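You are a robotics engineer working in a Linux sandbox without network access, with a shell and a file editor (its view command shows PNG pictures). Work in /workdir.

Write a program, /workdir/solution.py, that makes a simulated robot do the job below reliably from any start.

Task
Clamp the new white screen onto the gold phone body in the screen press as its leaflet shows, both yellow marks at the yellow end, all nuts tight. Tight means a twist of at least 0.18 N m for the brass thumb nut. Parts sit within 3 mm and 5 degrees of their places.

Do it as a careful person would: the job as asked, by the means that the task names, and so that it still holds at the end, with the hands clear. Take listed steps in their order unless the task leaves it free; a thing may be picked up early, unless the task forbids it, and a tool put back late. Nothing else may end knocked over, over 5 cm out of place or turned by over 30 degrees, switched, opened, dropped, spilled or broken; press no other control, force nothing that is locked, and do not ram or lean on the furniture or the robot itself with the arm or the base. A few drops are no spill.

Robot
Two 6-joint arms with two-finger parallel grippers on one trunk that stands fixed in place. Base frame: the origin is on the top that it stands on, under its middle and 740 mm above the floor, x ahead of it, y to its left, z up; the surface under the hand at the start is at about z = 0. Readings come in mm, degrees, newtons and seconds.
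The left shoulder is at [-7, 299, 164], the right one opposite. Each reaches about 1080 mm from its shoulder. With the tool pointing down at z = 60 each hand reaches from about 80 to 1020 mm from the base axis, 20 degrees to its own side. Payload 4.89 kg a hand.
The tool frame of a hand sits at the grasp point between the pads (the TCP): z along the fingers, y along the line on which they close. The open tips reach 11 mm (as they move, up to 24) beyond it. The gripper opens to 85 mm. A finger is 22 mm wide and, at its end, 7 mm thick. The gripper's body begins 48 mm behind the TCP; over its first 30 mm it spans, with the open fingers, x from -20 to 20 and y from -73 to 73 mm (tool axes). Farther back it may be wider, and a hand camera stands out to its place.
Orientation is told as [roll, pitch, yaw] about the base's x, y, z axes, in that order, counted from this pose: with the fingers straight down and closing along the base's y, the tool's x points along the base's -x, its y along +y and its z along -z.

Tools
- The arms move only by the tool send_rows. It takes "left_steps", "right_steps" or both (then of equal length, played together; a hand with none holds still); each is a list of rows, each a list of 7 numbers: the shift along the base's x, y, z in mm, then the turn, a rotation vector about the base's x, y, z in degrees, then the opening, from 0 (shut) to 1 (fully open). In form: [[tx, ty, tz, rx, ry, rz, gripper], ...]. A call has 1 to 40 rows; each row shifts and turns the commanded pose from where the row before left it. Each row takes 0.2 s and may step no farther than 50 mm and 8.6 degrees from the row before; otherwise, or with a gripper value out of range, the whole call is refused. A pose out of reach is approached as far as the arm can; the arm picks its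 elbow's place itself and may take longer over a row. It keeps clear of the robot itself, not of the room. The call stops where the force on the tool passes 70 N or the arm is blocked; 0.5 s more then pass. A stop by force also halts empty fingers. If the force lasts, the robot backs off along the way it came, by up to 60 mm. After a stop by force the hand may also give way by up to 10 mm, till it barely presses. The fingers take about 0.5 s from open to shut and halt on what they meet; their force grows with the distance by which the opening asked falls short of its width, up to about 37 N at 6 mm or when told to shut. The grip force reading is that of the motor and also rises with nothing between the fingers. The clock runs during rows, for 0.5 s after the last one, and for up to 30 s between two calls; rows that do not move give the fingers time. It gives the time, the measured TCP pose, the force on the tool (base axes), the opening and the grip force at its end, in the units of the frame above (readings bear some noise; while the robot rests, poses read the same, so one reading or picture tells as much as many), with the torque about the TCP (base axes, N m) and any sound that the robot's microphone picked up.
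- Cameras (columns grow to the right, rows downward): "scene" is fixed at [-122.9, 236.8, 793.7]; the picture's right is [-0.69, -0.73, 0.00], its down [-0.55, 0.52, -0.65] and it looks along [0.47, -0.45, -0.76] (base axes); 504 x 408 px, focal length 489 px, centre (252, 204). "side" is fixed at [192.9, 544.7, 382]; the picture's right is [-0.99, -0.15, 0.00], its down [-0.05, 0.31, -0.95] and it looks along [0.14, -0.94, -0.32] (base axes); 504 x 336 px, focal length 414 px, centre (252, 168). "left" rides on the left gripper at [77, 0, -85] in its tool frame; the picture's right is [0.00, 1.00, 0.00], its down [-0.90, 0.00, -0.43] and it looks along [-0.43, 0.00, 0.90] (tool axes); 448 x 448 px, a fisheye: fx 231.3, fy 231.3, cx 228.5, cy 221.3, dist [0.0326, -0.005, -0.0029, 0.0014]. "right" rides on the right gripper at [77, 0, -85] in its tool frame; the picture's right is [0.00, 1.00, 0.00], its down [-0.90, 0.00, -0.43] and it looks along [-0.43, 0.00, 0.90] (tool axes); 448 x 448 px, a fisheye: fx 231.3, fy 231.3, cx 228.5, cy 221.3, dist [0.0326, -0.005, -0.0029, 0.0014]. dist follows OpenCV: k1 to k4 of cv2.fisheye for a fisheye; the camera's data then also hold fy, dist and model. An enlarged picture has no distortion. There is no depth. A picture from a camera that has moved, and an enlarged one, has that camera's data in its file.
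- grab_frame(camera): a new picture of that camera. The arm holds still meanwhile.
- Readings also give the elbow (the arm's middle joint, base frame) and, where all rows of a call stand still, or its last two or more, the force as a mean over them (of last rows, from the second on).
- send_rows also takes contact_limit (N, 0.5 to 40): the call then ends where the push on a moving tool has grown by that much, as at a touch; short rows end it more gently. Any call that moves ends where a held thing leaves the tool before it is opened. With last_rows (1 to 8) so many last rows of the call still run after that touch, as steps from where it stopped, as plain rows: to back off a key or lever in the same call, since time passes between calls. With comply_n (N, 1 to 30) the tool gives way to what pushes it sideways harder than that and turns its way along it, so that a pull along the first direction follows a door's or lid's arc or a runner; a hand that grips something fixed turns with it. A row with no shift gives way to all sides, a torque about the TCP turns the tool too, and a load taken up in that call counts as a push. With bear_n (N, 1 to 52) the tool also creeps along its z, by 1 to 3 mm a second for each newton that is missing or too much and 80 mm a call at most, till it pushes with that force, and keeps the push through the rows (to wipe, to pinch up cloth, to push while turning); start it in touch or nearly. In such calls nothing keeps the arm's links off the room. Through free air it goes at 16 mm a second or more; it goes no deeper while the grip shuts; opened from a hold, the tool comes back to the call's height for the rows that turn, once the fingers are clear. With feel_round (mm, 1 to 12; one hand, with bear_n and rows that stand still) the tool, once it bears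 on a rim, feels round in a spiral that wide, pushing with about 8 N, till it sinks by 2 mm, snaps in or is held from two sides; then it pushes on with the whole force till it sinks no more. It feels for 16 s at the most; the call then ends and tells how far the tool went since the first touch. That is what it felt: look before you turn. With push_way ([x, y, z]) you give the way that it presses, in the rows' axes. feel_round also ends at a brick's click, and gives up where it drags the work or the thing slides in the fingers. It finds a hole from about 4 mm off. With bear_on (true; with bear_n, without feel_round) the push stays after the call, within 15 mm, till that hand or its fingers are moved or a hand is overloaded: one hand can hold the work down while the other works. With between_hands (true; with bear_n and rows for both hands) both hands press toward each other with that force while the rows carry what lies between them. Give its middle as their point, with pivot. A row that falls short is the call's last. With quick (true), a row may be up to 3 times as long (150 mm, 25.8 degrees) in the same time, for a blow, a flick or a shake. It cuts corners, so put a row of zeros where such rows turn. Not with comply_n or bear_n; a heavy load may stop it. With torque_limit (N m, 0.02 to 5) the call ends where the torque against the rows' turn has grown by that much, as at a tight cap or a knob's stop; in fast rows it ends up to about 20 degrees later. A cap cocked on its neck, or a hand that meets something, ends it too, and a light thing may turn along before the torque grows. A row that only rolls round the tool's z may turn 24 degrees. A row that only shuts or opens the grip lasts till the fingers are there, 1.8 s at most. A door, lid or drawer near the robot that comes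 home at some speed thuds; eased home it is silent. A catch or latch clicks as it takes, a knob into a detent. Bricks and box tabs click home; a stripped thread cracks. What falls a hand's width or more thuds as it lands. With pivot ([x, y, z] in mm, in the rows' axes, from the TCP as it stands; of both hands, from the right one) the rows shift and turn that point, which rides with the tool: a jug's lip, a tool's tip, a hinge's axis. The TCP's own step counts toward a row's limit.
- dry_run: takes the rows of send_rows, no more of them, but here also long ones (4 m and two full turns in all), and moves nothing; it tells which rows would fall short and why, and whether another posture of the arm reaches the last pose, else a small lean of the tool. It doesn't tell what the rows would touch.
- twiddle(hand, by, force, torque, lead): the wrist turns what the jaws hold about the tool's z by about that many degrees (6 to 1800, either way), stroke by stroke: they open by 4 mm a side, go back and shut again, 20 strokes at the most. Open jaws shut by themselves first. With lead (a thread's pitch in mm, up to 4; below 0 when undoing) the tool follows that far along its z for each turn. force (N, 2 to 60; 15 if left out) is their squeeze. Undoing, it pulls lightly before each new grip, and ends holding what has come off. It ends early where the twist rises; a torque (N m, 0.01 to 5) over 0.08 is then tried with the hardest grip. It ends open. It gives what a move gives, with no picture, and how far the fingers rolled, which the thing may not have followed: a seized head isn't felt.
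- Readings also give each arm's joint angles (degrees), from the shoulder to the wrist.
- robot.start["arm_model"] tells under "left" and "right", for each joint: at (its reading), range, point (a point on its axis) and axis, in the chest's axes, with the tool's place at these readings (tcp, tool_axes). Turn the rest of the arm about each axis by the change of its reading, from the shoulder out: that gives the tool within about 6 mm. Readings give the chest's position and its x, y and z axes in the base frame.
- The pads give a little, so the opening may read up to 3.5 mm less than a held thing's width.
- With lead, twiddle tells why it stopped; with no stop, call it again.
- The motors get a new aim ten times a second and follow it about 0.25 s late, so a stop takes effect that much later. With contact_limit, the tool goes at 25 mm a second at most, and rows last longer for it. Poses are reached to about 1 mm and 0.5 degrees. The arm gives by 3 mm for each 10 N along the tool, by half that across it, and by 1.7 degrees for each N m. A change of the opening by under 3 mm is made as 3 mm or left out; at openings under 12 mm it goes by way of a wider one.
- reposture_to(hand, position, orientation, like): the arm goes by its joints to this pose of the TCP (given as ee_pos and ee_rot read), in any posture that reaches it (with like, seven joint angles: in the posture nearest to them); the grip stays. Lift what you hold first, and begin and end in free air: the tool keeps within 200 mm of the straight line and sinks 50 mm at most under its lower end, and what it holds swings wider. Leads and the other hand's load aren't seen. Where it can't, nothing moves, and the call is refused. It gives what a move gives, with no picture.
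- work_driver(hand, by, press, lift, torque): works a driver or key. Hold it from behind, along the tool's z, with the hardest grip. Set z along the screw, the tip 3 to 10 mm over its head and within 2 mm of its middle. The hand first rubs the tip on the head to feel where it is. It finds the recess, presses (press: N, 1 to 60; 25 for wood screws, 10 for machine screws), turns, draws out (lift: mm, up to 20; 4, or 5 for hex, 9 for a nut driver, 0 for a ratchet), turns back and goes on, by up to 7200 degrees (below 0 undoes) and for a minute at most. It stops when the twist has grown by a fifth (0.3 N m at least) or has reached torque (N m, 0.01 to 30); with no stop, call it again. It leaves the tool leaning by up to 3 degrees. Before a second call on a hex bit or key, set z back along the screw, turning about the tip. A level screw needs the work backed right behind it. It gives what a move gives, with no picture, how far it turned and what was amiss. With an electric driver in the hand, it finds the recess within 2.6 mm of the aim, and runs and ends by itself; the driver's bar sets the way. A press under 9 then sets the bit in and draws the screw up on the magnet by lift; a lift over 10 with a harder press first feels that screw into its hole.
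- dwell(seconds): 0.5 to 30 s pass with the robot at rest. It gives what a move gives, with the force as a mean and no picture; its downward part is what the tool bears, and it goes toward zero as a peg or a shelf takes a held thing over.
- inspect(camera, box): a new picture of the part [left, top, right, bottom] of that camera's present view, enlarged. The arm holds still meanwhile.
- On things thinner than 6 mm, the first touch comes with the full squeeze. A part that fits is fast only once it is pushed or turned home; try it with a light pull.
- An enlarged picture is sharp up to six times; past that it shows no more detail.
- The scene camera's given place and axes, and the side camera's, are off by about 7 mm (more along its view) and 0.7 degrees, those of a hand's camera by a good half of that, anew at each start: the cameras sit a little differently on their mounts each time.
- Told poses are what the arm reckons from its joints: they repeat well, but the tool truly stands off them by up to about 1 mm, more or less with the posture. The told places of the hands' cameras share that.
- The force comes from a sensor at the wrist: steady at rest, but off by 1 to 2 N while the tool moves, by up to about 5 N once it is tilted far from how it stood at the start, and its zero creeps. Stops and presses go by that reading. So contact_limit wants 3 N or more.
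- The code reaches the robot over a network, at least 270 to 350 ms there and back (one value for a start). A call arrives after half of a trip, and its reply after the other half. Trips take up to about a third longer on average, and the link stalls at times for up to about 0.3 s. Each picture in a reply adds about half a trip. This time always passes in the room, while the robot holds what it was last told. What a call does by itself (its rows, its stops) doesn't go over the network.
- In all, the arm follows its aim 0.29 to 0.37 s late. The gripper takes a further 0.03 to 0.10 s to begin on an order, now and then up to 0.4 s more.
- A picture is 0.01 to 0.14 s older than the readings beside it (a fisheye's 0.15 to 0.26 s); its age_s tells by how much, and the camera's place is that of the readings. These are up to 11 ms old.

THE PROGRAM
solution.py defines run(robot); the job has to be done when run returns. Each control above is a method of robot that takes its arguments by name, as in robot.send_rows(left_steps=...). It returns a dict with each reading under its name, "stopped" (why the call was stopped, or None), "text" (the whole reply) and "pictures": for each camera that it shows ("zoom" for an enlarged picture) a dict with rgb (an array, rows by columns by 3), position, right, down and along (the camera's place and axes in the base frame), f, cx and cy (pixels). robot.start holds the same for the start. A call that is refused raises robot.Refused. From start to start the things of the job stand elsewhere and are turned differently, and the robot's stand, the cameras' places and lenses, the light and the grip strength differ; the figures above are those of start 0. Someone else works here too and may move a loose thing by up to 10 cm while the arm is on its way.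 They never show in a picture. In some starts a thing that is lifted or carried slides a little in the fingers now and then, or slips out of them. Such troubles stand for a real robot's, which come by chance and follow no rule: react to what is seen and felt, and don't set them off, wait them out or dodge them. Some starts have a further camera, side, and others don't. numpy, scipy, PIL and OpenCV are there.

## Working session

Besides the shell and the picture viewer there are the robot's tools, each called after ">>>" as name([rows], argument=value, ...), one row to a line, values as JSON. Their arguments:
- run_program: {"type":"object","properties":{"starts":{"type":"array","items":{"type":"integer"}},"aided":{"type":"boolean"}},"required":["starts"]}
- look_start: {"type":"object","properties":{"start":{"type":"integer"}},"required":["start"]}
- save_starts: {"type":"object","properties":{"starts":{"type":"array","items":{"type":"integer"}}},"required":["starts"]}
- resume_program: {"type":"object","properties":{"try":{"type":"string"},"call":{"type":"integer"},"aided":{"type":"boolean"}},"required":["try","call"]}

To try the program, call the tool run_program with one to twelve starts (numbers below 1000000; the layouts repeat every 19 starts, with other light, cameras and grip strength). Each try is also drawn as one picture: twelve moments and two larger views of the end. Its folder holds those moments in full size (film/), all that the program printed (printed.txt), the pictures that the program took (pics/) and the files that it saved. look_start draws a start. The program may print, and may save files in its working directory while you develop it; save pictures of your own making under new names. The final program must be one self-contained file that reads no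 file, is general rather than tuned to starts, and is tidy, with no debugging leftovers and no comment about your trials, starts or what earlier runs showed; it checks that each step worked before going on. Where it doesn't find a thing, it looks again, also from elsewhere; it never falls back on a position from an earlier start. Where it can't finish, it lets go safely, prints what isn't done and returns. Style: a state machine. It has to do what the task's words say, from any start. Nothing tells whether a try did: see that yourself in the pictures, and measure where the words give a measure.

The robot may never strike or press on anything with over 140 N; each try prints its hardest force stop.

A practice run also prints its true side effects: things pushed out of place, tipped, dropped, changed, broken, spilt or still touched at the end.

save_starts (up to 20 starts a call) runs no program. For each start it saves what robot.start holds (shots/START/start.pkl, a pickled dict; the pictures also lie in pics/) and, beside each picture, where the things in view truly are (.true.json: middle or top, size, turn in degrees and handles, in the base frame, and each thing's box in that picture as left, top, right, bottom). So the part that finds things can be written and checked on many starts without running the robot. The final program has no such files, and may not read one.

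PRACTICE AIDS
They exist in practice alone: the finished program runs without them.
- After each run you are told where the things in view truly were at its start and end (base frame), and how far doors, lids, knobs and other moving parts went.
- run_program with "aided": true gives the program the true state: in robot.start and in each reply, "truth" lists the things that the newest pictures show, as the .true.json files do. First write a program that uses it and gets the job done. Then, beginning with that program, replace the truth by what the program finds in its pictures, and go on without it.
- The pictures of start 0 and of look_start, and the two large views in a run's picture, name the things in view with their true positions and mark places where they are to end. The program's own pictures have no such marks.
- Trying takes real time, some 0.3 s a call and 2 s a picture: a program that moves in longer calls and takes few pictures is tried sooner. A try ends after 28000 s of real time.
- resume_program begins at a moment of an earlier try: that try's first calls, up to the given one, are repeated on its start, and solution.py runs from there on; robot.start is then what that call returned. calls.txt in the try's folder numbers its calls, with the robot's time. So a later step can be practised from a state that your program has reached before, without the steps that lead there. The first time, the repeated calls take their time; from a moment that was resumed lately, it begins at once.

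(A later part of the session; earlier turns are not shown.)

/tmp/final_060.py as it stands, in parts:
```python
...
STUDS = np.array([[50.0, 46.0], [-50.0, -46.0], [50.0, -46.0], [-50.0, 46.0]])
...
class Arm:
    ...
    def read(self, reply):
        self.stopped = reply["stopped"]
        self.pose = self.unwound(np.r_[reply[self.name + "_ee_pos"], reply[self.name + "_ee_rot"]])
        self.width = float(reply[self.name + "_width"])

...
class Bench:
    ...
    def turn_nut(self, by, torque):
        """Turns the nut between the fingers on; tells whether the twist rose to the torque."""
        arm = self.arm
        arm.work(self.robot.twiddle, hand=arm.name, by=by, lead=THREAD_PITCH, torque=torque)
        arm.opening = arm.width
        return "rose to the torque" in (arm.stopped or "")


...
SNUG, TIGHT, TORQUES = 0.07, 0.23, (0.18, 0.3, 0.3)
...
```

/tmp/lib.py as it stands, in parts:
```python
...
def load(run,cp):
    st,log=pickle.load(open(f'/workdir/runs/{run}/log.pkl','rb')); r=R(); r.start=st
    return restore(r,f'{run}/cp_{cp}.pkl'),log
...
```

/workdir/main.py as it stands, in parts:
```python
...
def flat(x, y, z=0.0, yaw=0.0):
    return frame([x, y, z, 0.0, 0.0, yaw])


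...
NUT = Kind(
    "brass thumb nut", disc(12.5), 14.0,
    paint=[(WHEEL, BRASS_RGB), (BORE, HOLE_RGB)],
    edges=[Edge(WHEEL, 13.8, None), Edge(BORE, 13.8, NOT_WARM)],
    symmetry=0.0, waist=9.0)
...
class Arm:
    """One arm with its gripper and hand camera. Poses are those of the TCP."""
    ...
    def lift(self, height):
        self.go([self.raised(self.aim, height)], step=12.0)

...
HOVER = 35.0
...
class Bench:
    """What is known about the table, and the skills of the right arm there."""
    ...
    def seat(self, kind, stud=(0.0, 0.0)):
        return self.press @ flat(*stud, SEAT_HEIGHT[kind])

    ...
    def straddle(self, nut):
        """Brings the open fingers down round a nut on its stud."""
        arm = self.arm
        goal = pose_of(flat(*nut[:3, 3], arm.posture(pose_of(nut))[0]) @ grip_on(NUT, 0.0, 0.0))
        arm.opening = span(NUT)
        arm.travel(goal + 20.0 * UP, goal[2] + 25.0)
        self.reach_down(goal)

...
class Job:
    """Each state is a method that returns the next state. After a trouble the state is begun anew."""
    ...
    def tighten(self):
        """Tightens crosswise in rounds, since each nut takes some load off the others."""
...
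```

```bash
cd /workdir; sed -n 1010,1483p solution.py
```

```text
                self.things.append(thing)

    def sight(self, thing, aside):
        """An enlarged picture of a suspected thing, from high above and so far to its side."""
        arm, offset = self.arm, thing.place[:2, 3] - self.arm.base
        radius = np.clip(np.linalg.norm(offset) + 20.0, 260.0, 420.0)
        pitch = 20.0 - heading([400.0, max(0.0, np.linalg.norm(offset) - 400.0)])
        angle = np.clip(heading(offset), -95.0, 85.0) + np.degrees(aside / radius)
        arm.opening = FULL_OPENING
        arm.travel(np.r_[arm.base + radius * direction(angle), ABOVE_ALL, 0.0, pitch, angle], ABOVE_ALL)
        return arm.zoom(moved(thing.place, thing.kind.corners(40.0)))

    def examine(self, suspect, least):
        """Checks a suspected thing from two places. Gives the thing as it is measured, or None."""
        part = suspect.kind.upright
        kinds, views = [part] + FALLEN.get(part, []) + LEANING.get(part, []), [self.sight(suspect, -45.0)]
        if not any(spot_in(views[0], kind, suspect.place) for kind in kinds):
            return None
        views.append(self.sight(suspect, 45.0))
        for guess in stances(part, suspect.place):
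            likeness, place, kind = max(((*recognise(views, kind, guess, least), kind) for kind in kinds),
                                        key=lambda entry: entry[0])
            if likeness and (place[2, 3] > self.floor(place) - 10.0 or not part.small):
                return self.remember(kind, resting(kind, place, self.floor(place)), MEASURED)
        return None

    def locate(self, kind):
        """Finds a loose thing of this kind, upright or fallen over."""
        mistaken = []
        for least in (LIKELY, LIKELY, 0.65, 0.6, 0.5):
            if self.in_doubt:
                self.survey(FALLEN.get(kind, []))
            suspects = [thing for thing in self.suspects(kind) if thing.score > least
                        and all(apart(thing.place, place) > 12.0 for place, bar in mistaken if bar == least)]
            for suspect in suspects[:7]:
                if suspect.score == MEASURED:
                    return suspect
                self.things.remove(suspect)
                thing = self.examine(suspect, max(least, 0.6))
                if thing is not None:
                    return thing
                mistaken.append((suspect.place, least))
            self.in_doubt = True
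        raise Trouble(f"no {kind.name} is to be seen")

    def look_closely(self, kind, guess, reach=6.0, least=GOOD_FIT):
        """Measures a thing that is near the hand or in it. Gives its frame, or None if it isn't there."""
        place, support = fit_near(self.arm.zoom(moved(guess, kind.corners(reach + 6.0))), kind, guess, reach)
        return place if support > least else None

    def look_again(self, thing):
        """Measures a thing below the hand once more; a nut may turn out to lie upside down."""
        if not thing.kind.edges:
            return thing
        kind, view = thing.kind, self.arm.zoom(moved(thing.place, thing.kind.corners(12.0)))
        place, support = fit_near(view, kind, thing.place, 6.0)
        if kind is NUT:
            flipped, more = fit_near(view, FLIPPED_NUT, thing.place, 6.0)
            if more > support + 0.08:
                kind, place, support = FLIPPED_NUT, flipped, more
        if support < GOOD_FIT:
            raise Trouble(f"the {kind.name} is no longer where it was")
        return Thing(kind, resting(kind, place, self.floor(place)), MEASURED)

    def on_stud(self, kind, place, seat):
        """A nut is seen better across the line of sight than along it: slides it along that to the stud."""
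        if place is None or kind is not NUT:
            return place
        eye, face = (frame(self.arm.pose) @ self.arm.mount())[:3, 3], moved(place, [0.0, 0.0, kind.face])
        way = face - eye
        share = np.clip(way[:2] @ (seat[:2, 3] - face[:2]) / (way[:2] @ way[:2]), -0.04, 0.04)
        return flat(*share * way) @ place

    def look_at_press(self, kind, seat, limits):
        """Measures a thing at its seat; from other sides too if it isn't within limits. Gives its frame, or None."""
        arm, radial, found = self.arm, heading(seat[:2, 3] - self.arm.base), None
        arm.opening = FULL_OPENING
        for turn in (0.0, -70.0, 60.0):
            yaw = radial + turn
            pose = np.r_[seat[:2, 3] + 30.0 * direction(yaw), 100.0, 0.0, 0.0, yaw]
            if arm.may_reach(pose) and not within(kind, found, seat, limits):
                arm.travel(pose, 100.0)
                place = self.look_closely(kind, seat, least=0.74 if kind is SCREEN else GOOD_FIT)
                found = found if place is None else self.on_stud(kind, place, seat)
        return found

    def calibrate(self, suspect):
        """Measures the press and the camera's seat on the hand together. Tells whether it is the press."""
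        arm, views = self.arm, [self.sight(suspect, 0.0)]
        score, guess = spot_in(views[0], PRESS, suspect.place) or (0.0, None)
        if score < LIKELY:
            return False
        radial = heading(guess[:2, 3] - arm.base)
        for turn, shift, lean in ((-120.0, 20.0, 0.0), (-40.0, -40.0, 0.0), (0.0, 60.0, 25.0), (40.0, 0.0, -15.0),
                                  (120.0, 0.0, 0.0), (80.0, 70.0, 20.0)):
            yaw = radial + turn
            pose = np.r_[guess[:2, 3] + shift * direction(yaw), 125.0, 0.0, lean, yaw]
            if arm.may_reach(pose) and arm.can_follow(arm.route(arm.aim, pose, 125.0)):
                arm.travel(pose, 125.0)
                views.append(arm.zoom(moved(guess, PRESS.corners(5.0))))
        press, support = measure(views, PRESS, guess, [10.0, 10.0, 0.0, 0.0, 0.0, 5.0],
                                 (9.0, 6.0, 4.0, 2.5, 1.5, 1.2), arm)
        if support < 0.8 or len(views) < 4:
            arm.mount_error = np.zeros(6)
            return False
        self.press = press
        self.things = [thing for thing in self.things if thing.kind is not PRESS]
        self.remember(PRESS, press, FIXED)
        return True

    def free_spots(self, thing):
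        """Bare places where the upright hand has room, no nearer to the table's end than the column or a part."""
        things, base, chosen = self.obstacles(thing), self.arm.base, []
        end = min(base[1], *(other.place[1, 3] for other in things if other.score > CERTAIN)) - 8.0
        grid = np.linspace(-1.0, 1.0, 9)
        footprint = [(*thing.kind.shape.half * share, 0.0) for share in itertools.product(grid, grid)]
        angles = np.arange(-30.0, heading(self.press[:2, 3] - base) + 20.0, 3.0)
        turns = (90.0,) if thing.kind.tipped or thing.kind.small else (0.0, 45.0, 90.0, 135.0)
        spots = [flat(*base + radius * direction(angle), 0.0, angle + turn)
                 for radius, angle, turn in itertools.product((285, 310, 335, 265), angles, turns)]
        spots = [spot for spot in spots if moved(spot, footprint)[:, 1].min() > end]
        gaps = [min(35.0, *(other.gap(moved(spot, footprint)) for other in things)) for spot in spots]
        for index in np.argsort(np.negative(gaps), kind="stable"):
            if gaps[index] >= min(max(gaps), max(gaps) / 2.0) and all(apart(spots[index], at) > 40.0 for at in chosen):
                chosen.append(spots[index])
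        return [spot @ flat(0.0, 0.0, yaw=yaw) for spot in chosen[:3] for yaw in (0.0, 180.0)]

    def choose(self, ways):
        """The first way that the arm can follow with some room to spare, or None."""
        arm = self.arm
        for way in itertools.islice(ways, 60):
            take, put = pose_of(way.start @ way.grip), pose_of(way.target @ way.grip)
            take -= 3.0 * arm.outward(take)
            if arm.can_follow(arm.route(arm.aim, take, CARRY_HEIGHT) + arm.route(take, put, CARRY_HEIGHT)):
                return way
        return None

    def reach_down(self, goal):
        """Brings the open fingers down to a pose, slowly at the end; they may touch just short of it."""
        arm = self.arm
        if arm.follow([arm.raised(goal, 6.0)], 4.0, contact_limit=7.0):
            arm.follow([goal], 1.0, contact_limit=5.0)
        if arm.pose[2] - goal[2] > 2.5:
            raise Trouble("the fingers met something on their way down")
        arm.settle(np.r_[goal[:2], max(goal[2], arm.aim[2]), goal[3:]])

    def take(self, thing, way):
        """Picks the thing up after a last look at it, unless that shows it another way round. Tells which."""
        arm, kind = self.arm, thing.kind
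        self.things.remove(thing)
        arm.failed_grips.append(pose_of(way.start @ way.grip))
        arm.opening = span(kind)
        arm.approach(arm.raised(arm.failed_grips[-1], HOVER))
        seen = self.look_again(Thing(kind, way.start, MEASURED))
        if seen.kind is not kind or abs(yaw_of(inverse(way.start) @ seen.place)) > 90.0:
            self.things.append(seen)
            arm.failed_grips.pop()
            return False
        goal = pose_of(seen.place @ way.grip) + max(0.0, 0.2 - kind.tips - seen.place[2, 3]) * UP
        arm.go([arm.raised(goal, HOVER)])
        self.reach_down(goal)
        arm.shut_on(kind.width)
        if not (arm.grips() and abs(arm.width - kind.width) < 3.5):
            raise Trouble(f"the fingers missed the {kind.name}")
        if kind is SCREEN and seen.place[2, 3] == kind.rests_at and not self.fixed(REST):
            self.things.append(Thing(REST, seen.place @ flat(0.0, 0.0, -kind.rests_at), FIXED))
        self.held = Thing(kind, inverse(frame(arm.pose)) @ seen.place, MEASURED)
        arm.lift(HOVER)
        arm.failed_grips.pop()
        return True

    def bring(self, target):
        """Carries the held thing over the target and sees how it lies in the fingers. Gives the pose that sets it."""
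        arm, held = self.arm, self.held
        arm.travel(pose_of(target @ inverse(held.place)) + max(GUIDE_DEPTH[held.kind] + 15.0, 25.0) * UP)
        place = self.look_closely(held.kind, frame(arm.pose) @ held.place, 9.0)
        if place is None:
            raise Trouble(f"the {held.kind.name} is not in the hand as it should be")
        held.place = inverse(frame(arm.pose)) @ place
        if held.kind is NUT and (np.linalg.norm(held.face()[:2]) > 1.8 or tilt_of(held.place) > 4.0):
            raise Trouble("the nut has slid in the fingers")
        return arm.unwound(pose_of(target @ inverse(held.place)))

    def let_go(self):
        """Opens the fingers a little and takes the hand up."""
        self.held = None
        self.arm.release()
        self.arm.lift(HOVER)

    def set_down(self, target, height=CARRY_HEIGHT):
        """Sets the held thing on the table."""
        goal = pose_of(target @ inverse(self.held.place))
        self.arm.travel(goal + 18.0 * UP, height)
        self.arm.lower(21.0, 4.0)
        self.let_go()

    def put_back(self):
        """Sets the held thing on a bare place."""
        arm, held = self.arm, self.held
        targets = [turn for spot in self.free_spots(held) for turn in turns_of(held.kind, spot)]
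        costs = [awkwardness(arm, target @ inverse(held.place), arm.width, self.obstacles()) for target in targets]
        self.set_down(targets[int(np.argmin(costs))])

    def stroke(self, point, path, push):
        """Puts the shut fingertips on a point and leads them along a path with a light push."""
        arm = self.arm
        start = np.r_[point[:2], point[2] + tip_depth(0.0) + 6.0, 0.0, 0.0, heading(point[:2] - arm.base)]
        if not arm.may_reach(start):
            raise Trouble("the upright hand does not reach there")
        arm.opening = 0.0
        arm.travel(start + 20.0 * UP, 100.0)
        arm.go([start], step=10.0)
        if not arm.lower(11.0, 3.0, 0.5):
            raise Trouble("the fingertips touched nothing")
        step = max(1.5, np.linalg.norm(path[-1] - arm.aim[:2]) / 32.0)
        rows = arm.still(4) + arm.rows([np.r_[xy, arm.aim[2:]] for xy in path], step, 8.0)[:34] + arm.still(2)
        arm.work(self.robot.send_rows, right_steps=rows, bear_n=push)
        arm.lift(HOVER)

    def drag(self, thing):
        """Draws a thing with the fingertips to where there is room to take it."""
        self.arm.failed_grips = []
        place = way_to_drag(self.arm, thing, self.obstacles(thing))
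        self.things.remove(thing)
        if place is None:
            raise Trouble(f"the {thing.kind.name} lies where the fingers have no room")
        top = moved(thing.place, [0.0, 0.0, max(height for _, height in thing.kind.blocks)])
        self.stroke(top, [top[:2] + 1.1 * (place - thing.place)[:2, 3]], 6.0)
        self.remember(thing.kind, place, EXPECTED)

    def rearrange(self, thing):
        """Gets a thing that can't go to its seat as it lies one step nearer to that: tips, moves or drags it."""
        kind, spots, others = thing.kind, self.free_spots(thing), self.obstacles(thing)
        on_table = thing.place[2, 3] < 8.0
        way = self.choose(ways_to_tip(self.arm, thing, spots, others)) if kind.tipped and on_table else None
        becomes = kind.tipped if way else kind
        elsewhere = [spot for spot in spots if apart(spot, thing.place) > 25.0] or spots
        way = way or self.choose(ways_to_move(self.arm, thing, elsewhere, max(LEANS), others))
        if way is None:
            self.drag(thing)
        elif self.take(thing, way):
            tips = becomes is not kind
            self.set_down(way.target, CARRY_HEIGHT + tips * 1.4 * kind.radius)
            self.remember(becomes, way.target @ inverse(tipping(kind)) if tips else way.target, EXPECTED)

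    def fetch(self, kind, seat):
        """Takes a thing of this kind in a grip that suits its seat. Gives the frame in which it is to end."""
        for _ in range(8):
            thing, way = self.locate(kind), None
            failures = sum(apart(frame(grip), thing.place) < 45.0 for grip in self.arm.failed_grips)
            propped = tilt_of(thing.place) > 3.5 and self.floor(thing.place) == 0.0
            if failures >= 3 and (thing.place[2, 3] < 3.0 or propped):
                self.drag(thing)
                continue
            if thing.kind is kind:
                way = self.choose(ways_to_move(self.arm, thing, [seat], LEAN_AT_SEAT[kind], self.obstacles(thing)))
            if way is None:
                self.rearrange(thing)
            elif self.take(thing, way):
                return way.target
        raise Trouble(f"the {kind.name} can't be taken as it lies")

    def insert(self, target, home):
        """Lowers the held thing into its guides until it is less than `home` above the target. Gives that height."""
        arm, kind = self.arm, self.held.kind
        depth = GUIDE_DEPTH[kind]
        for _ in range(3):
            goal = self.bring(target)
            arm.settle(goal + (depth + 1.2) * UP, 0.0 if kind.small else kind.radius)
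            arm.lower(depth + 3.2, 5.0, 1.0 if depth > 10.0 else 0.5)
            if arm.pose[2] - goal[2] > home:
                arm.work(self.robot.send_rows, right_steps=arm.still(2), bear_n=8.0, feel_round=3.0,
                         push_way=[0.0, 0.0, -1.0])
            if not arm.grips():
                raise Trouble(f"the {kind.name} has left the fingers")
            if arm.pose[2] - goal[2] <= home:
                return arm.pose[2] - goal[2]
        raise Trouble(f"the {kind.name} does not go into its place")

    def lay_on(self, target):
        """Lowers the held thing until it or the fingers touch, and lets it go right over the target."""
        arm, goal = self.arm, self.bring(target)
        arm.go([goal + 8.0 * UP], step=10.0)
        arm.lower(5.0, 4.0, 0.5)
        arm.settle(np.r_[goal[:2], arm.pose[2], goal[3:]], self.held.kind.radius)
        self.let_go()

    def rub_in(self, place, seat):
        """Moves the screen round lightly with the fingertips, so that it drops into the body's rim."""
        middle = seat[:2, 3]
        ring = [middle + 1.8 * direction(angle) for angle in range(0, 361, 45)]
        self.stroke(moved(place, [0.0, 0.0, SCREEN.face]), [middle, *ring, middle], 4.0)

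    def straddle(self, nut):
        """Brings the open fingers down round a nut on its stud."""
        arm = self.arm
        goal = pose_of(flat(*nut[:3, 3], arm.posture(pose_of(nut))[0]) @ grip_on(NUT, 0.0, 0.0))
        arm.opening = span(NUT)
        arm.travel(goal + 20.0 * UP, goal[2] + 25.0)
        self.reach_down(goal)

    def turn_nut(self, by, torque):
        """Turns the nut between the fingers on; tells whether the twist rose to the torque."""
        arm = self.arm
        arm.work(self.robot.twiddle, hand=arm.name, by=by, lead=THREAD_PITCH, torque=torque)
        arm.opening = arm.width
        return "rose to the torque" in (arm.stopped or "")


# ---------------------------------------------------------------- the state machine

PARKING = np.array([400.0, 430.0, 380.0, 0.0, 0.0, 0.0])
SNUG, TIGHT, TORQUES = 0.07, 0.23, (0.18, 0.3, 0.3)
ON_BODY, ON_STUD = (8.0, 5.0, 5.0), (3.0, 9.0, 8.0)
MOST_TROUBLES = 12
SETBACKS = (Trouble, ValueError)


class Job:
    """Each state is a method that returns the next state. After a trouble the state is begun anew."""

    def __init__(self, robot):
        self.robot = robot
        self.bench = Bench(robot)
        self.arm = self.bench.arm
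        self.idle_arm = Arm(robot, "left")
        self.troubles = 0

    def run(self):
        state = self.make_room
        while state is not None:
            try:
                state, self.troubles = state(), 0
            except (*SETBACKS, self.robot.Refused) as trouble:
                step = state.__name__.replace("_", " ")
                print(f"{step}: {trouble}")
                self.troubles += 1
                self.recover()
                if self.troubles >= MOST_TROUBLES:
                    print(f"Not done: {step}, and the steps after it.")
                    state = None
        self.leave()

    def make_room(self):
        self.idle_arm.travel(PARKING, PARKING[2])
        return self.find_press

    def find_press(self):
        bench = self.bench
        bench.survey([PRESS])
        if not any(bench.calibrate(suspect) for suspect in bench.suspects(PRESS)[:2]):
            raise Trouble("the press is not to be seen")
        return self.lay_body

    def lay_body(self):
        self.mount(BODY, self.bench.seat(BODY))
        self.bench.done_with(BODY)
        return self.lay_screen

    def lay_screen(self):
        bench, body = self.bench, self.bench.fixed(BODY)[0].place
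        seat = flat(*body[:2, 3], SEAT_HEIGHT[SCREEN], yaw_of(body))
        place = bench.look_at_press(SCREEN, seat, ON_BODY) if self.troubles else None
        if not within(SCREEN, place, seat, ON_BODY):
            if place is not None:
                bench.remember(SCREEN, place, EXPECTED)
            bench.lay_on(bench.fetch(SCREEN, seat))
            place = bench.look_at_press(SCREEN, seat, ON_BODY)
        for limits in ((2.0, 1.0, 0.9), (2.2, 1.4, 1.5)):
            if not within(SCREEN, place, seat, ON_BODY):
                raise Trouble("the screen is not on the body")
            bench.rub_in(place, seat)
            place = bench.look_at_press(SCREEN, seat, limits)
            if within(SCREEN, place, seat, limits):
                bench.done_with(SCREEN)
                return self.lay_plate
        raise Trouble("the screen does not lie flat in the body")

    def lay_plate(self):
        self.mount(PLATE, self.bench.seat(PLATE))
        self.bench.done_with(PLATE)
        return self.put_buffer

    def put_buffer(self):
        bench = self.bench
        self.mount(BUFFER, bench.seat(BUFFER, STUDS[len(bench.fixed(BUFFER))]))
        if len(bench.fixed(BUFFER)) < len(STUDS):
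            return self.put_buffer
        bench.done_with(BUFFER)
        return self.put_nut

    def put_nut(self):
        bench = self.bench
        seat = bench.seat(NUT, STUDS[len(bench.fixed(NUT))])
        nut = bench.look_at_press(NUT, seat @ flat(0.0, 0.0, 3.0), ON_STUD) if self.troubles else None
        if within(NUT, nut, seat, ON_STUD):
            bench.straddle(flat(*seat[:2, 3], nut[2, 3]))
        elif bench.insert(bench.fetch(NUT, seat), GUIDE_DEPTH[NUT] - 1.5) < 2.0:
            raise Trouble("the nut does not meet the thread")
        bench.held = None
        self.run_down(seat)
        bench.let_go()
        bench.remember(NUT, seat, FIXED)
        return self.put_nut if len(bench.fixed(NUT)) < len(STUDS) else self.tighten

    def tighten(self):
        """Tightens crosswise in rounds, since each nut takes some load off the others."""
        bench = self.bench
        for torque, stud in itertools.product(TORQUES, STUDS):
            bench.straddle(bench.seat(NUT, stud))
            if not (bench.turn_nut(150.0, torque) or bench.turn_nut(360.0, min(torque, TIGHT))):
                raise Trouble("a nut does not get tight")
            self.arm.lift(25.0)
        return self.review

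    def review(self):
        seats = [self.bench.seat(NUT, stud) for stud in STUDS]
        if all(within(NUT, self.bench.look_at_press(NUT, seat, SEATED[NUT]), seat, SEATED[NUT]) for seat in seats):
            print("The screen is clamped.")
        else:
            print("The nuts are tight, but one of them does not seem to sit on its buffer.")
        return None

    def mount(self, kind, seat):
        """Sees to it that a thing of this kind sits in the seat."""
        bench, limits = self.bench, SEATED[kind]
        place = bench.look_at_press(kind, seat, limits) if self.troubles else None
        if not within(kind, place, seat, limits):
            if place is not None:
                bench.remember(kind, place, EXPECTED)
            bench.insert(bench.fetch(kind, seat), 1.8 if kind is BODY else 3.0)
            bench.let_go()
            place = bench.look_at_press(kind, seat, limits)
            if not within(kind, place, seat, limits):
                raise Trouble(f"the {kind.name} does not sit in its place")
        bench.remember(kind, flat(*place[:2, 3], seat[2, 3], yaw_of(place)), FIXED)

    def run_down(self, seat):
        """Turns the nut between the fingers until it lies on its buffer."""
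        arm, bench = self.arm, self.bench
        for turn in (360.0, 1800.0, 1800.0, 1800.0, 1800.0):
            snug = bench.turn_nut(turn, SNUG)
            height = arm.pose[2] - tip_depth(NUT.width) - NUT.tips - seat[2, 3]
            nut = bench.on_stud(NUT, bench.look_closely(NUT, seat @ flat(0.0, 0.0, height)), seat)
            if nut is None:
                raise Trouble("the nut is not on its stud")
            if snug and within(NUT, nut, seat, SEATED[NUT]):
                return
            if apart(frame(arm.pose), seat) > 1.5:
                bench.straddle(flat(*seat[:2, 3], nut[2, 3]))
        raise Trouble("the nut does not run down")

    def recover(self):
        """Sets down what the hand still holds, takes the hand up and doubts where the loose things are."""
        arm, bench = self.arm, self.bench
        try:
            arm.send(arm.still(4))
            if bench.held is not None and arm.grips():
                bench.put_back()
        except (*SETBACKS, self.robot.Refused) as trouble:
            print(f"recover: {trouble}")
        bench.held, bench.in_doubt = None, True
        arm.release()
        self.rise(CARRY_HEIGHT)

    def rise(self, height):
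        self.arm.follow([self.arm.raised(self.arm.aim, max(0.0, height - self.arm.aim[2]))], step=15.0)

    def leave(self):
        self.rise(250.0)


def run(robot):
    Job(robot).run()
```

View /workdir/runs/060_start201/film.png

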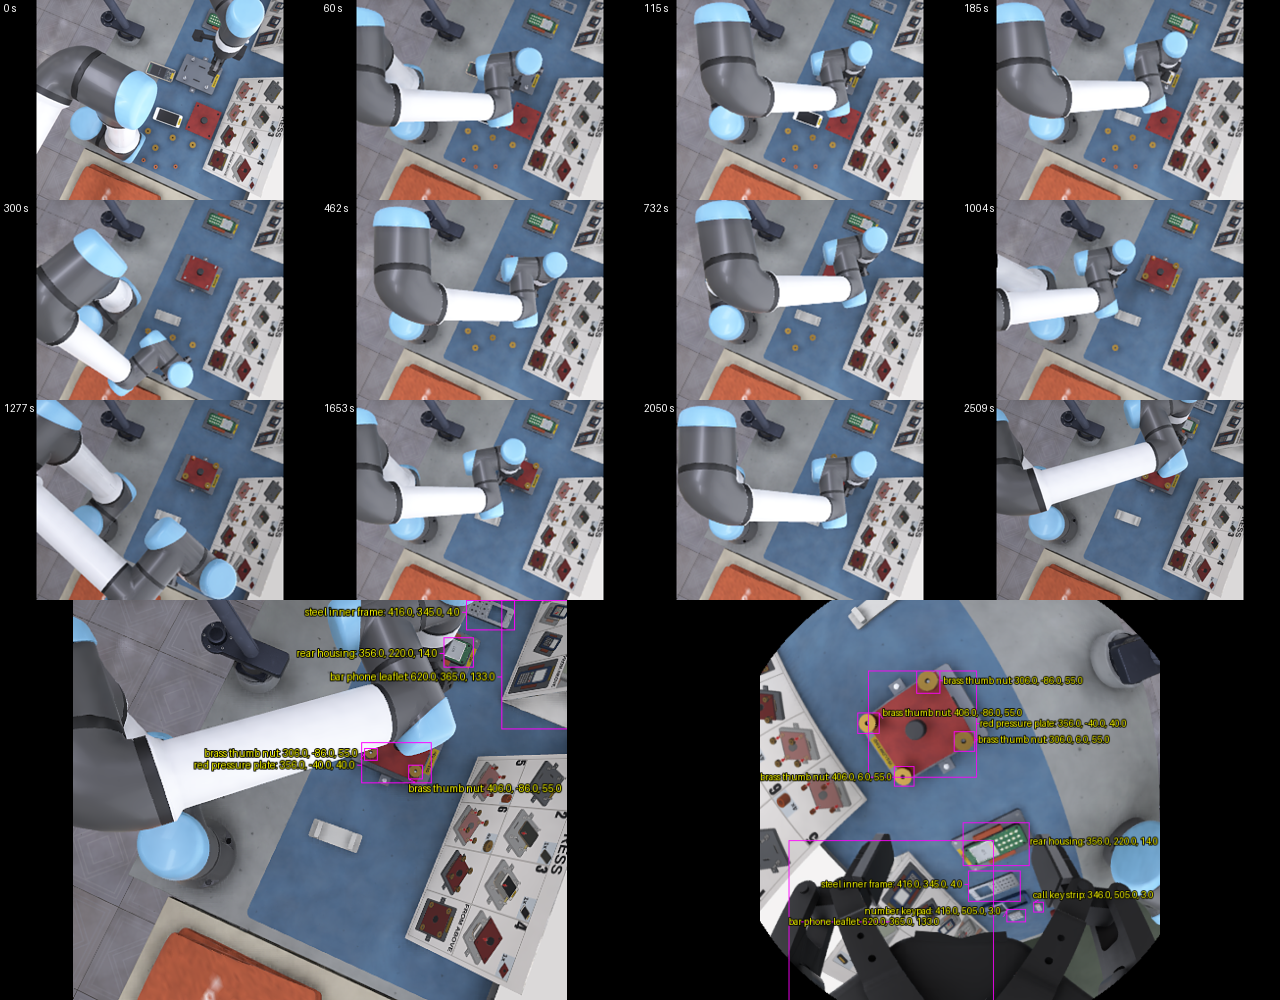

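```bash
cd /workdir; cat mk.sh; cat /tmp/res.py; sed -n 525,565p runs/060_start201/calls.txt; for s in 200 201 202 203 204 205 206 207 208 209; do echo $s $(grep -c twiddle runs/060_start$s/calls.txt) $(tail -1 runs/060_start$s/calls.txt); done
```

```text
#!/bin/bash
# mk.sh [experiment.py] : builds solution.py
cd /workdir
cat src/*.py > main.py
if [ -n "$1" ]; then cat main.py tools/rec.py "$1" > solution.py; else python3 tools/strip.py; fi
python3 -m py_compile solution.py && date
import glob,re
def exp(robot):
    """goes on from the checkpoint that fits the resumed moment, for STATES successful states"""
    t=robot.start['time']; pos=np.array(robot.start['right_ee_pos']); best=None
    for f in glob.glob('/workdir/runs/0*/notes.txt'):
        for name,call,tt in re.findall(r'== (\w+) call (\d+) t ([\d.]+)',open(f).read()):
            cp=f.split('/')[-2]+f'/cp_{call}.pkl'
            if abs(float(tt)-t)<0.6 and np.abs(pickle.load(open('/workdir/runs/'+cp,'rb'))[0]['pose'][:3]-pos).max()<1: best=(name,cp)
    print(best); watch(); j=restore(robot,best[1]); done=[0]
    def run_down(self,seat): self.bench.turn_nut(360.0,SNUG)
    Job.run_down=run_down
    for n in STATE_NAMES:
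        def w(f):
            import functools
            @functools.wraps(f)
            def g(self):
                nxt=f(self); done[0]+=1
                if done[0]>=STATES or nxt is None or nxt.__name__=='tighten': print('ok'); return None
                return nxt
            return g
        setattr(Job,n,w(getattr(Job,n)))
    first=getattr(j,best[0]); j.make_room=first
    out=open('notes.txt','w'); real=sys.stdout; sys.stdout=out
    try: j.run()
    except Exception: traceback.print_exc(file=out)
    sys.stdout=real; out.close()
    print(*[l[:110].rstrip()+'\n' for l in open('notes.txt') if not l.startswith((' ','==','examine','seen','press','recog'))][-14:],sep='',end='')
STATES=1
STATES=1; MOST_TROUBLES=3
525 1727.3 s twiddle
526 1729.2 s send_rows
527 1731.2 s send_rows
528 1733.3 s send_rows
529 1735.7 s send_rows
530 1737.0 s send_rows
531 1747.9 s twiddle
532 1769.0 s twiddle
533 1770.8 s send_rows
534 1773.2 s send_rows
535 1775.3 s send_rows
536 1777.7 s send_rows
537 1779.0 s send_rows
538 1788.3 s twiddle
539 1811.0 s twiddle
540 1812.8 s send_rows
541 1815.9 s send_rows
542 1817.9 s send_rows
543 1820.3 s send_rows
544 1821.6 s send_rows
545 1823.0 s send_rows
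546 1824.5 s send_rows
547 1825.9 s send_rows
548 1827.4 s send_rows
549 1828.8 s send_rows
550 1830.2 s send_rows
551 1841.4 s twiddle
552 1861.8 s twiddle
553 1863.6 s send_rows
554 1867.9 s send_rows
555 1869.9 s send_rows
556 1872.3 s send_rows
557 1873.6 s send_rows
558 1875.0 s send_rows
559 1876.4 s send_rows
560 1877.8 s send_rows
561 1879.3 s send_rows
562 1896.6 s twiddle
563 1936.9 s twiddle
564 1938.9 s send_rows
565 1941.1 s send_rows
200 24 625 1844.3 s send_rows
201 47 704 2508.8 s send_rows
202 24 531 1768.2 s send_rows
203 24 546 1844.4 s send_rows
204 24 502 1681.4 s send_rows
205 24 525 1777.7 s send_rows
206 24 518 1787.4 s send_rows
207 24 640 1978.2 s send_rows
208 24 597 1872.4 s send_rows
209 24 614 1804.5 s send_rows
```

```bash
cd /workdir; cat > solution.py <<'EOF'
def run(robot):
    for by, tq in ((150.0, 0.3), (360.0, 0.23), (150.0, 0.2), (150.0, 0.18)):
        r = robot.twiddle(hand="right", by=by, lead=1.0, torque=tq)
        print(by, tq, "|", r["stopped"], "|", r["right_ee_pos"], r["right_wrist_torque"], r["right_width"])
        print("   ", [l for l in r["text"].split("\n") if not l.startswith(("left", "right_", "chest", "time"))])
EOF
```

```text
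(no output)
```

>>> resume_program(try="060_start201", call=561)

```text
start 201: the program ran to its end; ended at 1961 s after 4 calls; force stops 0; side effects: none; picture: runs/061_start201/film.png
truly, at the start (base frame, mm): gold phone body middle [198.0, -97.0, 4.0], turned -87.0 degrees; new white screen middle [307.0, -270.0, 15.0], turned -86.0 degrees; red pressure plate middle [451.0, -220.0, 17.0], turned 0.0 degrees; orange buffer middle [417.0, -441.0, 8.0], turned 67.0 degrees; orange buffer middle [286.0, -471.0, 8.0], turned -15.0 degrees; orange buffer middle [132.0, -264.0, 8.0], turned -128.0 degrees; orange buffer middle [343.0, -475.0, 8.0], turned 141.0 degrees; brass thumb nut middle [254.0, -355.0, 7.0], turned -165.0 degrees; brass thumb nut middle [310.0, -406.0, 7.0], turned 101.0 degrees; brass thumb nut middle [448.0, -332.0, 7.0], turned 26.0 degrees; brass thumb nut middle [360.0, -338.0, 7.0], turned 95.0 degrees; folded orange t-shirt middle [270.0, -712.0, 29.0], turned -89.0 degrees; folded orange t-shirt middle [277.0, -709.0, 9.0], turned -91.0 degrees; screen press leaflet middle [619.0, -195.0, 133.0], turned -90.0 degrees; screen rest middle [307.0, -270.0, 7.0], turned -86.0 degrees; rear housing middle [356.0, 220.0, 14.0], turned -90.0 degrees
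truly, at the end (base frame, mm): gold phone body middle [357.0, -40.0, 18.0], turned -90.0 degrees; new white screen middle [356.0, -40.0, 22.0], turned -90.0 degrees; red pressure plate middle [356.0, -40.0, 40.0], turned 90.0 degrees; orange buffer middle [406.0, 6.0, 40.0], turned 127.0 degrees; orange buffer middle [406.0, -86.0, 40.0], turned 59.0 degrees; orange buffer middle [306.0, 7.0, 40.0], turned -141.0 degrees; orange buffer middle [306.0, -86.0, 40.0], turned -144.0 degrees; brass thumb nut middle [406.0, -86.0, 55.0], turned -157.0 degrees; brass thumb nut middle [306.0, 6.0, 55.0], turned 146.0 degrees; brass thumb nut middle [406.0, 6.0, 55.0], turned 32.0 degrees; brass thumb nut middle [306.0, -86.0, 55.0], turned 101.0 degrees; rear housing middle [356.0, 220.0, 14.0], turned -90.0 degrees; screen rest middle [307.0, -270.0, 7.0], turned -86.0 degrees; steel inner frame middle [416.0, 345.0, 4.0], turned -90.0 degrees; new display middle [281.0, 360.0, 3.0], turned -90.0 degrees; screen press leaflet middle [619.0, -195.0, 133.0], turned -90.0 degrees
150.0 0.3 | None | [306.2, 6.0, 74.7] [0.09, -0.05, 0.0] 37.4
    ['fingers rolled: 150.0', 'strokes: 3']
360.0 0.23 | None | [306.2, 6.1, 73.6] [0.06, -0.08, -0.01] 37.1
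    ['fingers rolled: 360.0', 'strokes: 3']
150.0 0.2 | the twist at the wrist rose to the torque asked for | [306.0, 5.9, 72.7] [0.04, -0.09, -0.02] 36.8
    ['fingers rolled: 20.0', 'strokes: 2', 'stopped: the twist at the wrist rose to the torque asked for']
150.0 0.18 | the twist at the wrist rose to the torque asked for | [306.1, 5.9, 72.7] [0.06, -0.04, -0.01] 35.7
    ['fingers rolled: 0.0', 'strokes: 2', 'stopped: the twist at the wrist rose to the torque asked for']
```

```bash
cd /workdir; grep -n "TIGHT\|TORQUES" src/*.py tools/*.py /tmp/*.py | grep -v final_ | head; python3 - <<'EOF'
import glob
for f in glob.glob('/workdir/src/*.py'):
    s=open(f).read()
    if 'SNUG, TIGHT, TORQUES' in s:
        s=s.replace('SNUG, TIGHT, TORQUES = 0.07, 0.23, (0.18, 0.3, 0.3)\n',
          'SNUG, TIGHT, FIRM = 0.07, 0.18, 0.3\n'
          'ROUNDS = (TIGHT, FIRM, FIRM)\n'
          'TWISTS = ((150.0, FIRM), (360.0, 0.23), (150.0, 0.2), (150.0, TIGHT))   # less will do where the fingers slip\n')
        s=s.replace('itertools.product(TORQUES, STUDS)','itertools.product(ROUNDS, STUDS)')
        s=s.replace('if not (bench.turn_nut(150.0, torque) or bench.turn_nut(360.0, min(torque, TIGHT))):',
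                    'if not any(bench.turn_nut(turn, min(torque, enough)) for turn, enough in TWISTS):')
        open(f,'w').write(s); print(f)
EOF
./mk.sh; diff solution.py /tmp/final_060.py; sed -n 436,446p runs/060_start201/calls.txt; cat tools/rec.py | head -70
```

```text
src/70_job.py:421:SNUG, TIGHT, TORQUES = 0.07, 0.23, (0.18, 0.3, 0.3)
src/70_job.py:517:        for torque, stud in itertools.product(TORQUES, STUDS):
src/70_job.py:519:            if not (bench.turn_nut(150.0, torque) or bench.turn_nut(360.0, min(torque, TIGHT))):
/workdir/src/70_job.py
lines 1485 long []
unused ['_', '__init__', '__post_init__']
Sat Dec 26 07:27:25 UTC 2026
1322,1324c1322
< SNUG, TIGHT, FIRM = 0.07, 0.18, 0.3
< ROUNDS = (TIGHT, FIRM, FIRM)
< TWISTS = ((150.0, FIRM), (360.0, 0.23), (150.0, 0.2), (150.0, TIGHT))   # less will do where the fingers slip
---
> SNUG, TIGHT, TORQUES = 0.07, 0.23, (0.18, 0.3, 0.3)
1420c1418
<         for torque, stud in itertools.product(ROUNDS, STUDS):
---
>         for torque, stud in itertools.product(TORQUES, STUDS):
1422c1420
<             if not any(bench.turn_nut(turn, min(torque, enough)) for turn, enough in TWISTS):
---
>             if not (bench.turn_nut(150.0, torque) or bench.turn_nut(360.0, min(torque, TIGHT))):
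436 1476.0 s twiddle
437 1476.4 s inspect
438 1478.7 s send_rows
439 1480.5 s send_rows
440 1482.6 s send_rows
441 1484.6 s send_rows
442 1487.1 s send_rows
443 1488.4 s send_rows
444 1489.8 s send_rows
445 1502.5 s twiddle
446 1504.3 s send_rows


import pickle, time, traceback, os, sys
class Rec:
    def __init__(s,robot):
        s._r=robot; s.start=robot.start; s.Refused=robot.Refused; s.log=[]; s.truth=robot.start.get('truth')
    def __getattr__(s,n):
        f=getattr(s._r,n)
        def g(**k):
            o=f(**k); s.log.append((n,k,o))
            if o.get('truth') is not None: s.truth=o['truth']
            return o
        return g
    def save(s): pickle.dump((s.start,s.log),open('log.pkl','wb'))
def show(a,tag=''):
    print(tag,'t',a.reply['time'],a.pose.round(1).tolist(),'F',a.force.tolist(),'T',a.torque.tolist(),'w',a.width,a.reply[a.name+'_grasp_force'],a.stopped or '')
def said(a): print('   >>',' | '.join(l for l in a.reply['text'].split('\n') if not l.startswith(('left_','right_','chest','time','truth')))[:600])
KN={n:k for n,k in list(globals().items()) if isinstance(k,Kind)}; KN.update(LEANING_NUT=LEANING[NUT][0],LEANING_BUFFER=LEANING[BUFFER][0]); NK={k:n for n,k in KN.items()}
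def checkpoint(j,tag):
    b=j.bench; pack=lambda T:[(NK[t.kind],t.place,t.score) for t in T]
    a={k:v for k,v in vars(j.arm).items() if k not in('robot','reply')}
    ob={k:v for k,v in vars(b).items() if k not in('robot','arm','things','held','loose')}; ob['loose']=[NK[k] for k in b.loose]
    oj={k:v for k,v in vars(j).items() if k not in('robot','arm','bench','idle_arm') and not callable(v)}
    last=max(i for i,l in enumerate(j.robot.log) if 'right_ee_pos' in l[2])+1 if j.robot.log else 0
    pickle.dump((a,ob,oj,pack(b.things),pack([b.held] if b.held else [])),open(f'cp_{last}.pkl','wb'))
    print('==',tag,'call',last,'t',j.arm.reply['time'])
def restore(robot,path):
    a,ob,oj,th,he=pickle.load(open('/workdir/runs/'+path,'rb')); un=lambda T:[Thing(KN[n],p,s) for n,p,s in T]
    j=Job.__new__(Job); b=j.bench=Bench.__new__(Bench); j.arm=b.arm=Arm.__new__(Arm)
    vars(j.arm).update(a); vars(b).update(ob); vars(j).update(oj); j.robot=b.robot=j.arm.robot=robot
    b.loose=[KN[n] for n in b.loose]
    b.things,b.held=un(th),(un(he) or [None])[0]; j.arm.read(robot.start)
    return j
def watch():
    import functools
    for n in STATE_NAMES:
        def wrapit(f):
            @functools.wraps(f)
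            def g(self):
                checkpoint(self,f.__name__); return f(self)
            return g
        setattr(Job,n,wrapit(getattr(Job,n)))
STATE_NAMES=[n for n in 'lay_body lay_screen lay_plate put_buffer put_nut tighten review'.split() if hasattr(Job,n)]
def run(robot):
    r=Rec(robot)
    try: exp(r)
    except Exception: traceback.print_exc(file=sys.stdout)
    r.save()
```

```bash
cd /workdir; cp solution.py /tmp/final_062.py; cat >> solution.py <<'EOF'

def run(robot):
    j = Job.__new__(Job); j.robot = robot
    st = robot.start
    a = Arm.__new__(Arm); a.robot = robot; a.name = "right"; a.side = 1.0
    import pickle
    s0 = pickle.load(open('/workdir/shots/201/start.pkl', 'rb'))
    class R:
        def __getattr__(s, n): return getattr(robot, n)
        start = s0
    b = Bench(R()); j.bench = b; j.arm = b.arm
    b.arm.read(st); b.arm.aim = b.arm.pose.copy(); b.arm.opening = b.arm.width
    b.press = flat(356.0, -40.0, 0.0, 0.0)
    old = Bench.turn_nut
    def tn(self, by, tq):
        ok = old(self, by, tq); print(tq, ok, round(self.arm.pose[2], 1), end=' | ' if not ok else '\n'); return ok
    Bench.turn_nut = tn
    b.arm.lift(HOVER)
    j.tighten()
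    for stud in STUDS:
        b.straddle(b.seat(NUT, stud))
        r = robot.twiddle(hand="right", by=60.0, lead=1.0, torque=0.19)
        print("check", [l for l in r["text"].split("\n") if l.startswith(("fingers", "stopped"))])
        b.arm.read(r); b.arm.aim = b.arm.pose.copy(); b.arm.opening = b.arm.width
        b.arm.lift(25.0)
EOF
ls shots | tr '\n' ' '
```

```text
0 1 10 11 12 13 14 15 16 17 18 2 3 4 5 6 7 8 9 
```

>>> save_starts(starts=[201])

```text
shots/201: start.pkl, pics/000_scene.true.json, pics/000_right.true.json, pics/000_left.true.json, pics/000_side.true.json
```

>>> resume_program(try="060_start201", call=436)

```text
start 201: the program ran to its end; ended at 2087 s after 150 calls; force stops 0; side effects: none; picture: runs/063_start201/film.png
truly, at the start (base frame, mm): gold phone body middle [198.0, -97.0, 4.0], turned -87.0 degrees; new white screen middle [307.0, -270.0, 15.0], turned -86.0 degrees; red pressure plate middle [451.0, -220.0, 17.0], turned 0.0 degrees; orange buffer middle [417.0, -441.0, 8.0], turned 67.0 degrees; orange buffer middle [286.0, -471.0, 8.0], turned -15.0 degrees; orange buffer middle [132.0, -264.0, 8.0], turned -128.0 degrees; orange buffer middle [343.0, -475.0, 8.0], turned 141.0 degrees; brass thumb nut middle [254.0, -355.0, 7.0], turned -165.0 degrees; brass thumb nut middle [310.0, -406.0, 7.0], turned 101.0 degrees; brass thumb nut middle [448.0, -332.0, 7.0], turned 26.0 degrees; brass thumb nut middle [360.0, -338.0, 7.0], turned 95.0 degrees; folded orange t-shirt middle [270.0, -712.0, 29.0], turned -89.0 degrees; folded orange t-shirt middle [277.0, -709.0, 9.0], turned -91.0 degrees; screen press leaflet middle [619.0, -195.0, 133.0], turned -90.0 degrees; screen rest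 middle [307.0, -270.0, 7.0], turned -86.0 degrees; rear housing middle [356.0, 220.0, 14.0], turned -90.0 degrees
truly, at the end (base frame, mm): gold phone body middle [357.0, -40.0, 18.0], turned -90.0 degrees; new white screen middle [356.0, -40.0, 22.0], turned -90.0 degrees; red pressure plate middle [356.0, -40.0, 40.0], turned 90.0 degrees; orange buffer middle [406.0, 6.0, 40.0], turned 127.0 degrees; orange buffer middle [406.0, -86.0, 40.0], turned 59.0 degrees; orange buffer middle [306.0, 7.0, 40.0], turned -141.0 degrees; orange buffer middle [306.0, -86.0, 40.0], turned -144.0 degrees; brass thumb nut middle [406.0, -86.0, 55.0], turned -157.0 degrees; brass thumb nut middle [306.0, 6.0, 55.0], turned 146.0 degrees; brass thumb nut middle [406.0, 6.0, 55.0], turned 32.0 degrees; brass thumb nut middle [306.0, -86.0, 55.0], turned 100.0 degrees; rear housing middle [356.0, 220.0, 14.0], turned -90.0 degrees; screen rest middle [307.0, -270.0, 7.0], turned -86.0 degrees; screen press leaflet middle [619.0, -195.0, 133.0], turned -90.0 degrees; steel inner frame middle [416.0, 345.0, 4.0], turned -90.0 degrees; new display middle [281.0, 360.0, 3.0], turned -90.0 degrees
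0.18 True 75.3
0.18 True 74.6
0.18 True 75.1
0.18 True 74.5
0.3 True 74.9
0.3 False 74.4 | 0.23 True 72.8
0.3 True 74.5
0.3 False 74.3 | 0.23 True 74.5
0.3 False 74.5 | 0.23 True 74.5
0.3 False 74.7 | 0.23 True 74.4
0.3 True 74.8
0.3 False 75.0 | 0.23 True 75.1
check ['fingers rolled: 46.0', 'stopped: the twist at the wrist rose to the torque asked for']
check ['fingers rolled: 0.0', 'stopped: the twist at the wrist rose to the torque asked for']
check ['fingers rolled: 46.0', 'stopped: the twist at the wrist rose to the torque asked for']
check ['fingers rolled: 8.0', 'stopped: the twist at the wrist rose to the torque asked for']
```

```bash
cd /workdir; ./mk.sh; cmp solution.py /tmp/final_062.py && echo same; rm -rf /tmp/src_062; cp -r src /tmp/src_062; md5sum solution.py
```

```text
lines 1485 long []
unused ['_', '__init__', '__post_init__']
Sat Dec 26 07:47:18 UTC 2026
same
a5d371ace773a4d6f79800647a1329fc  solution.py
```

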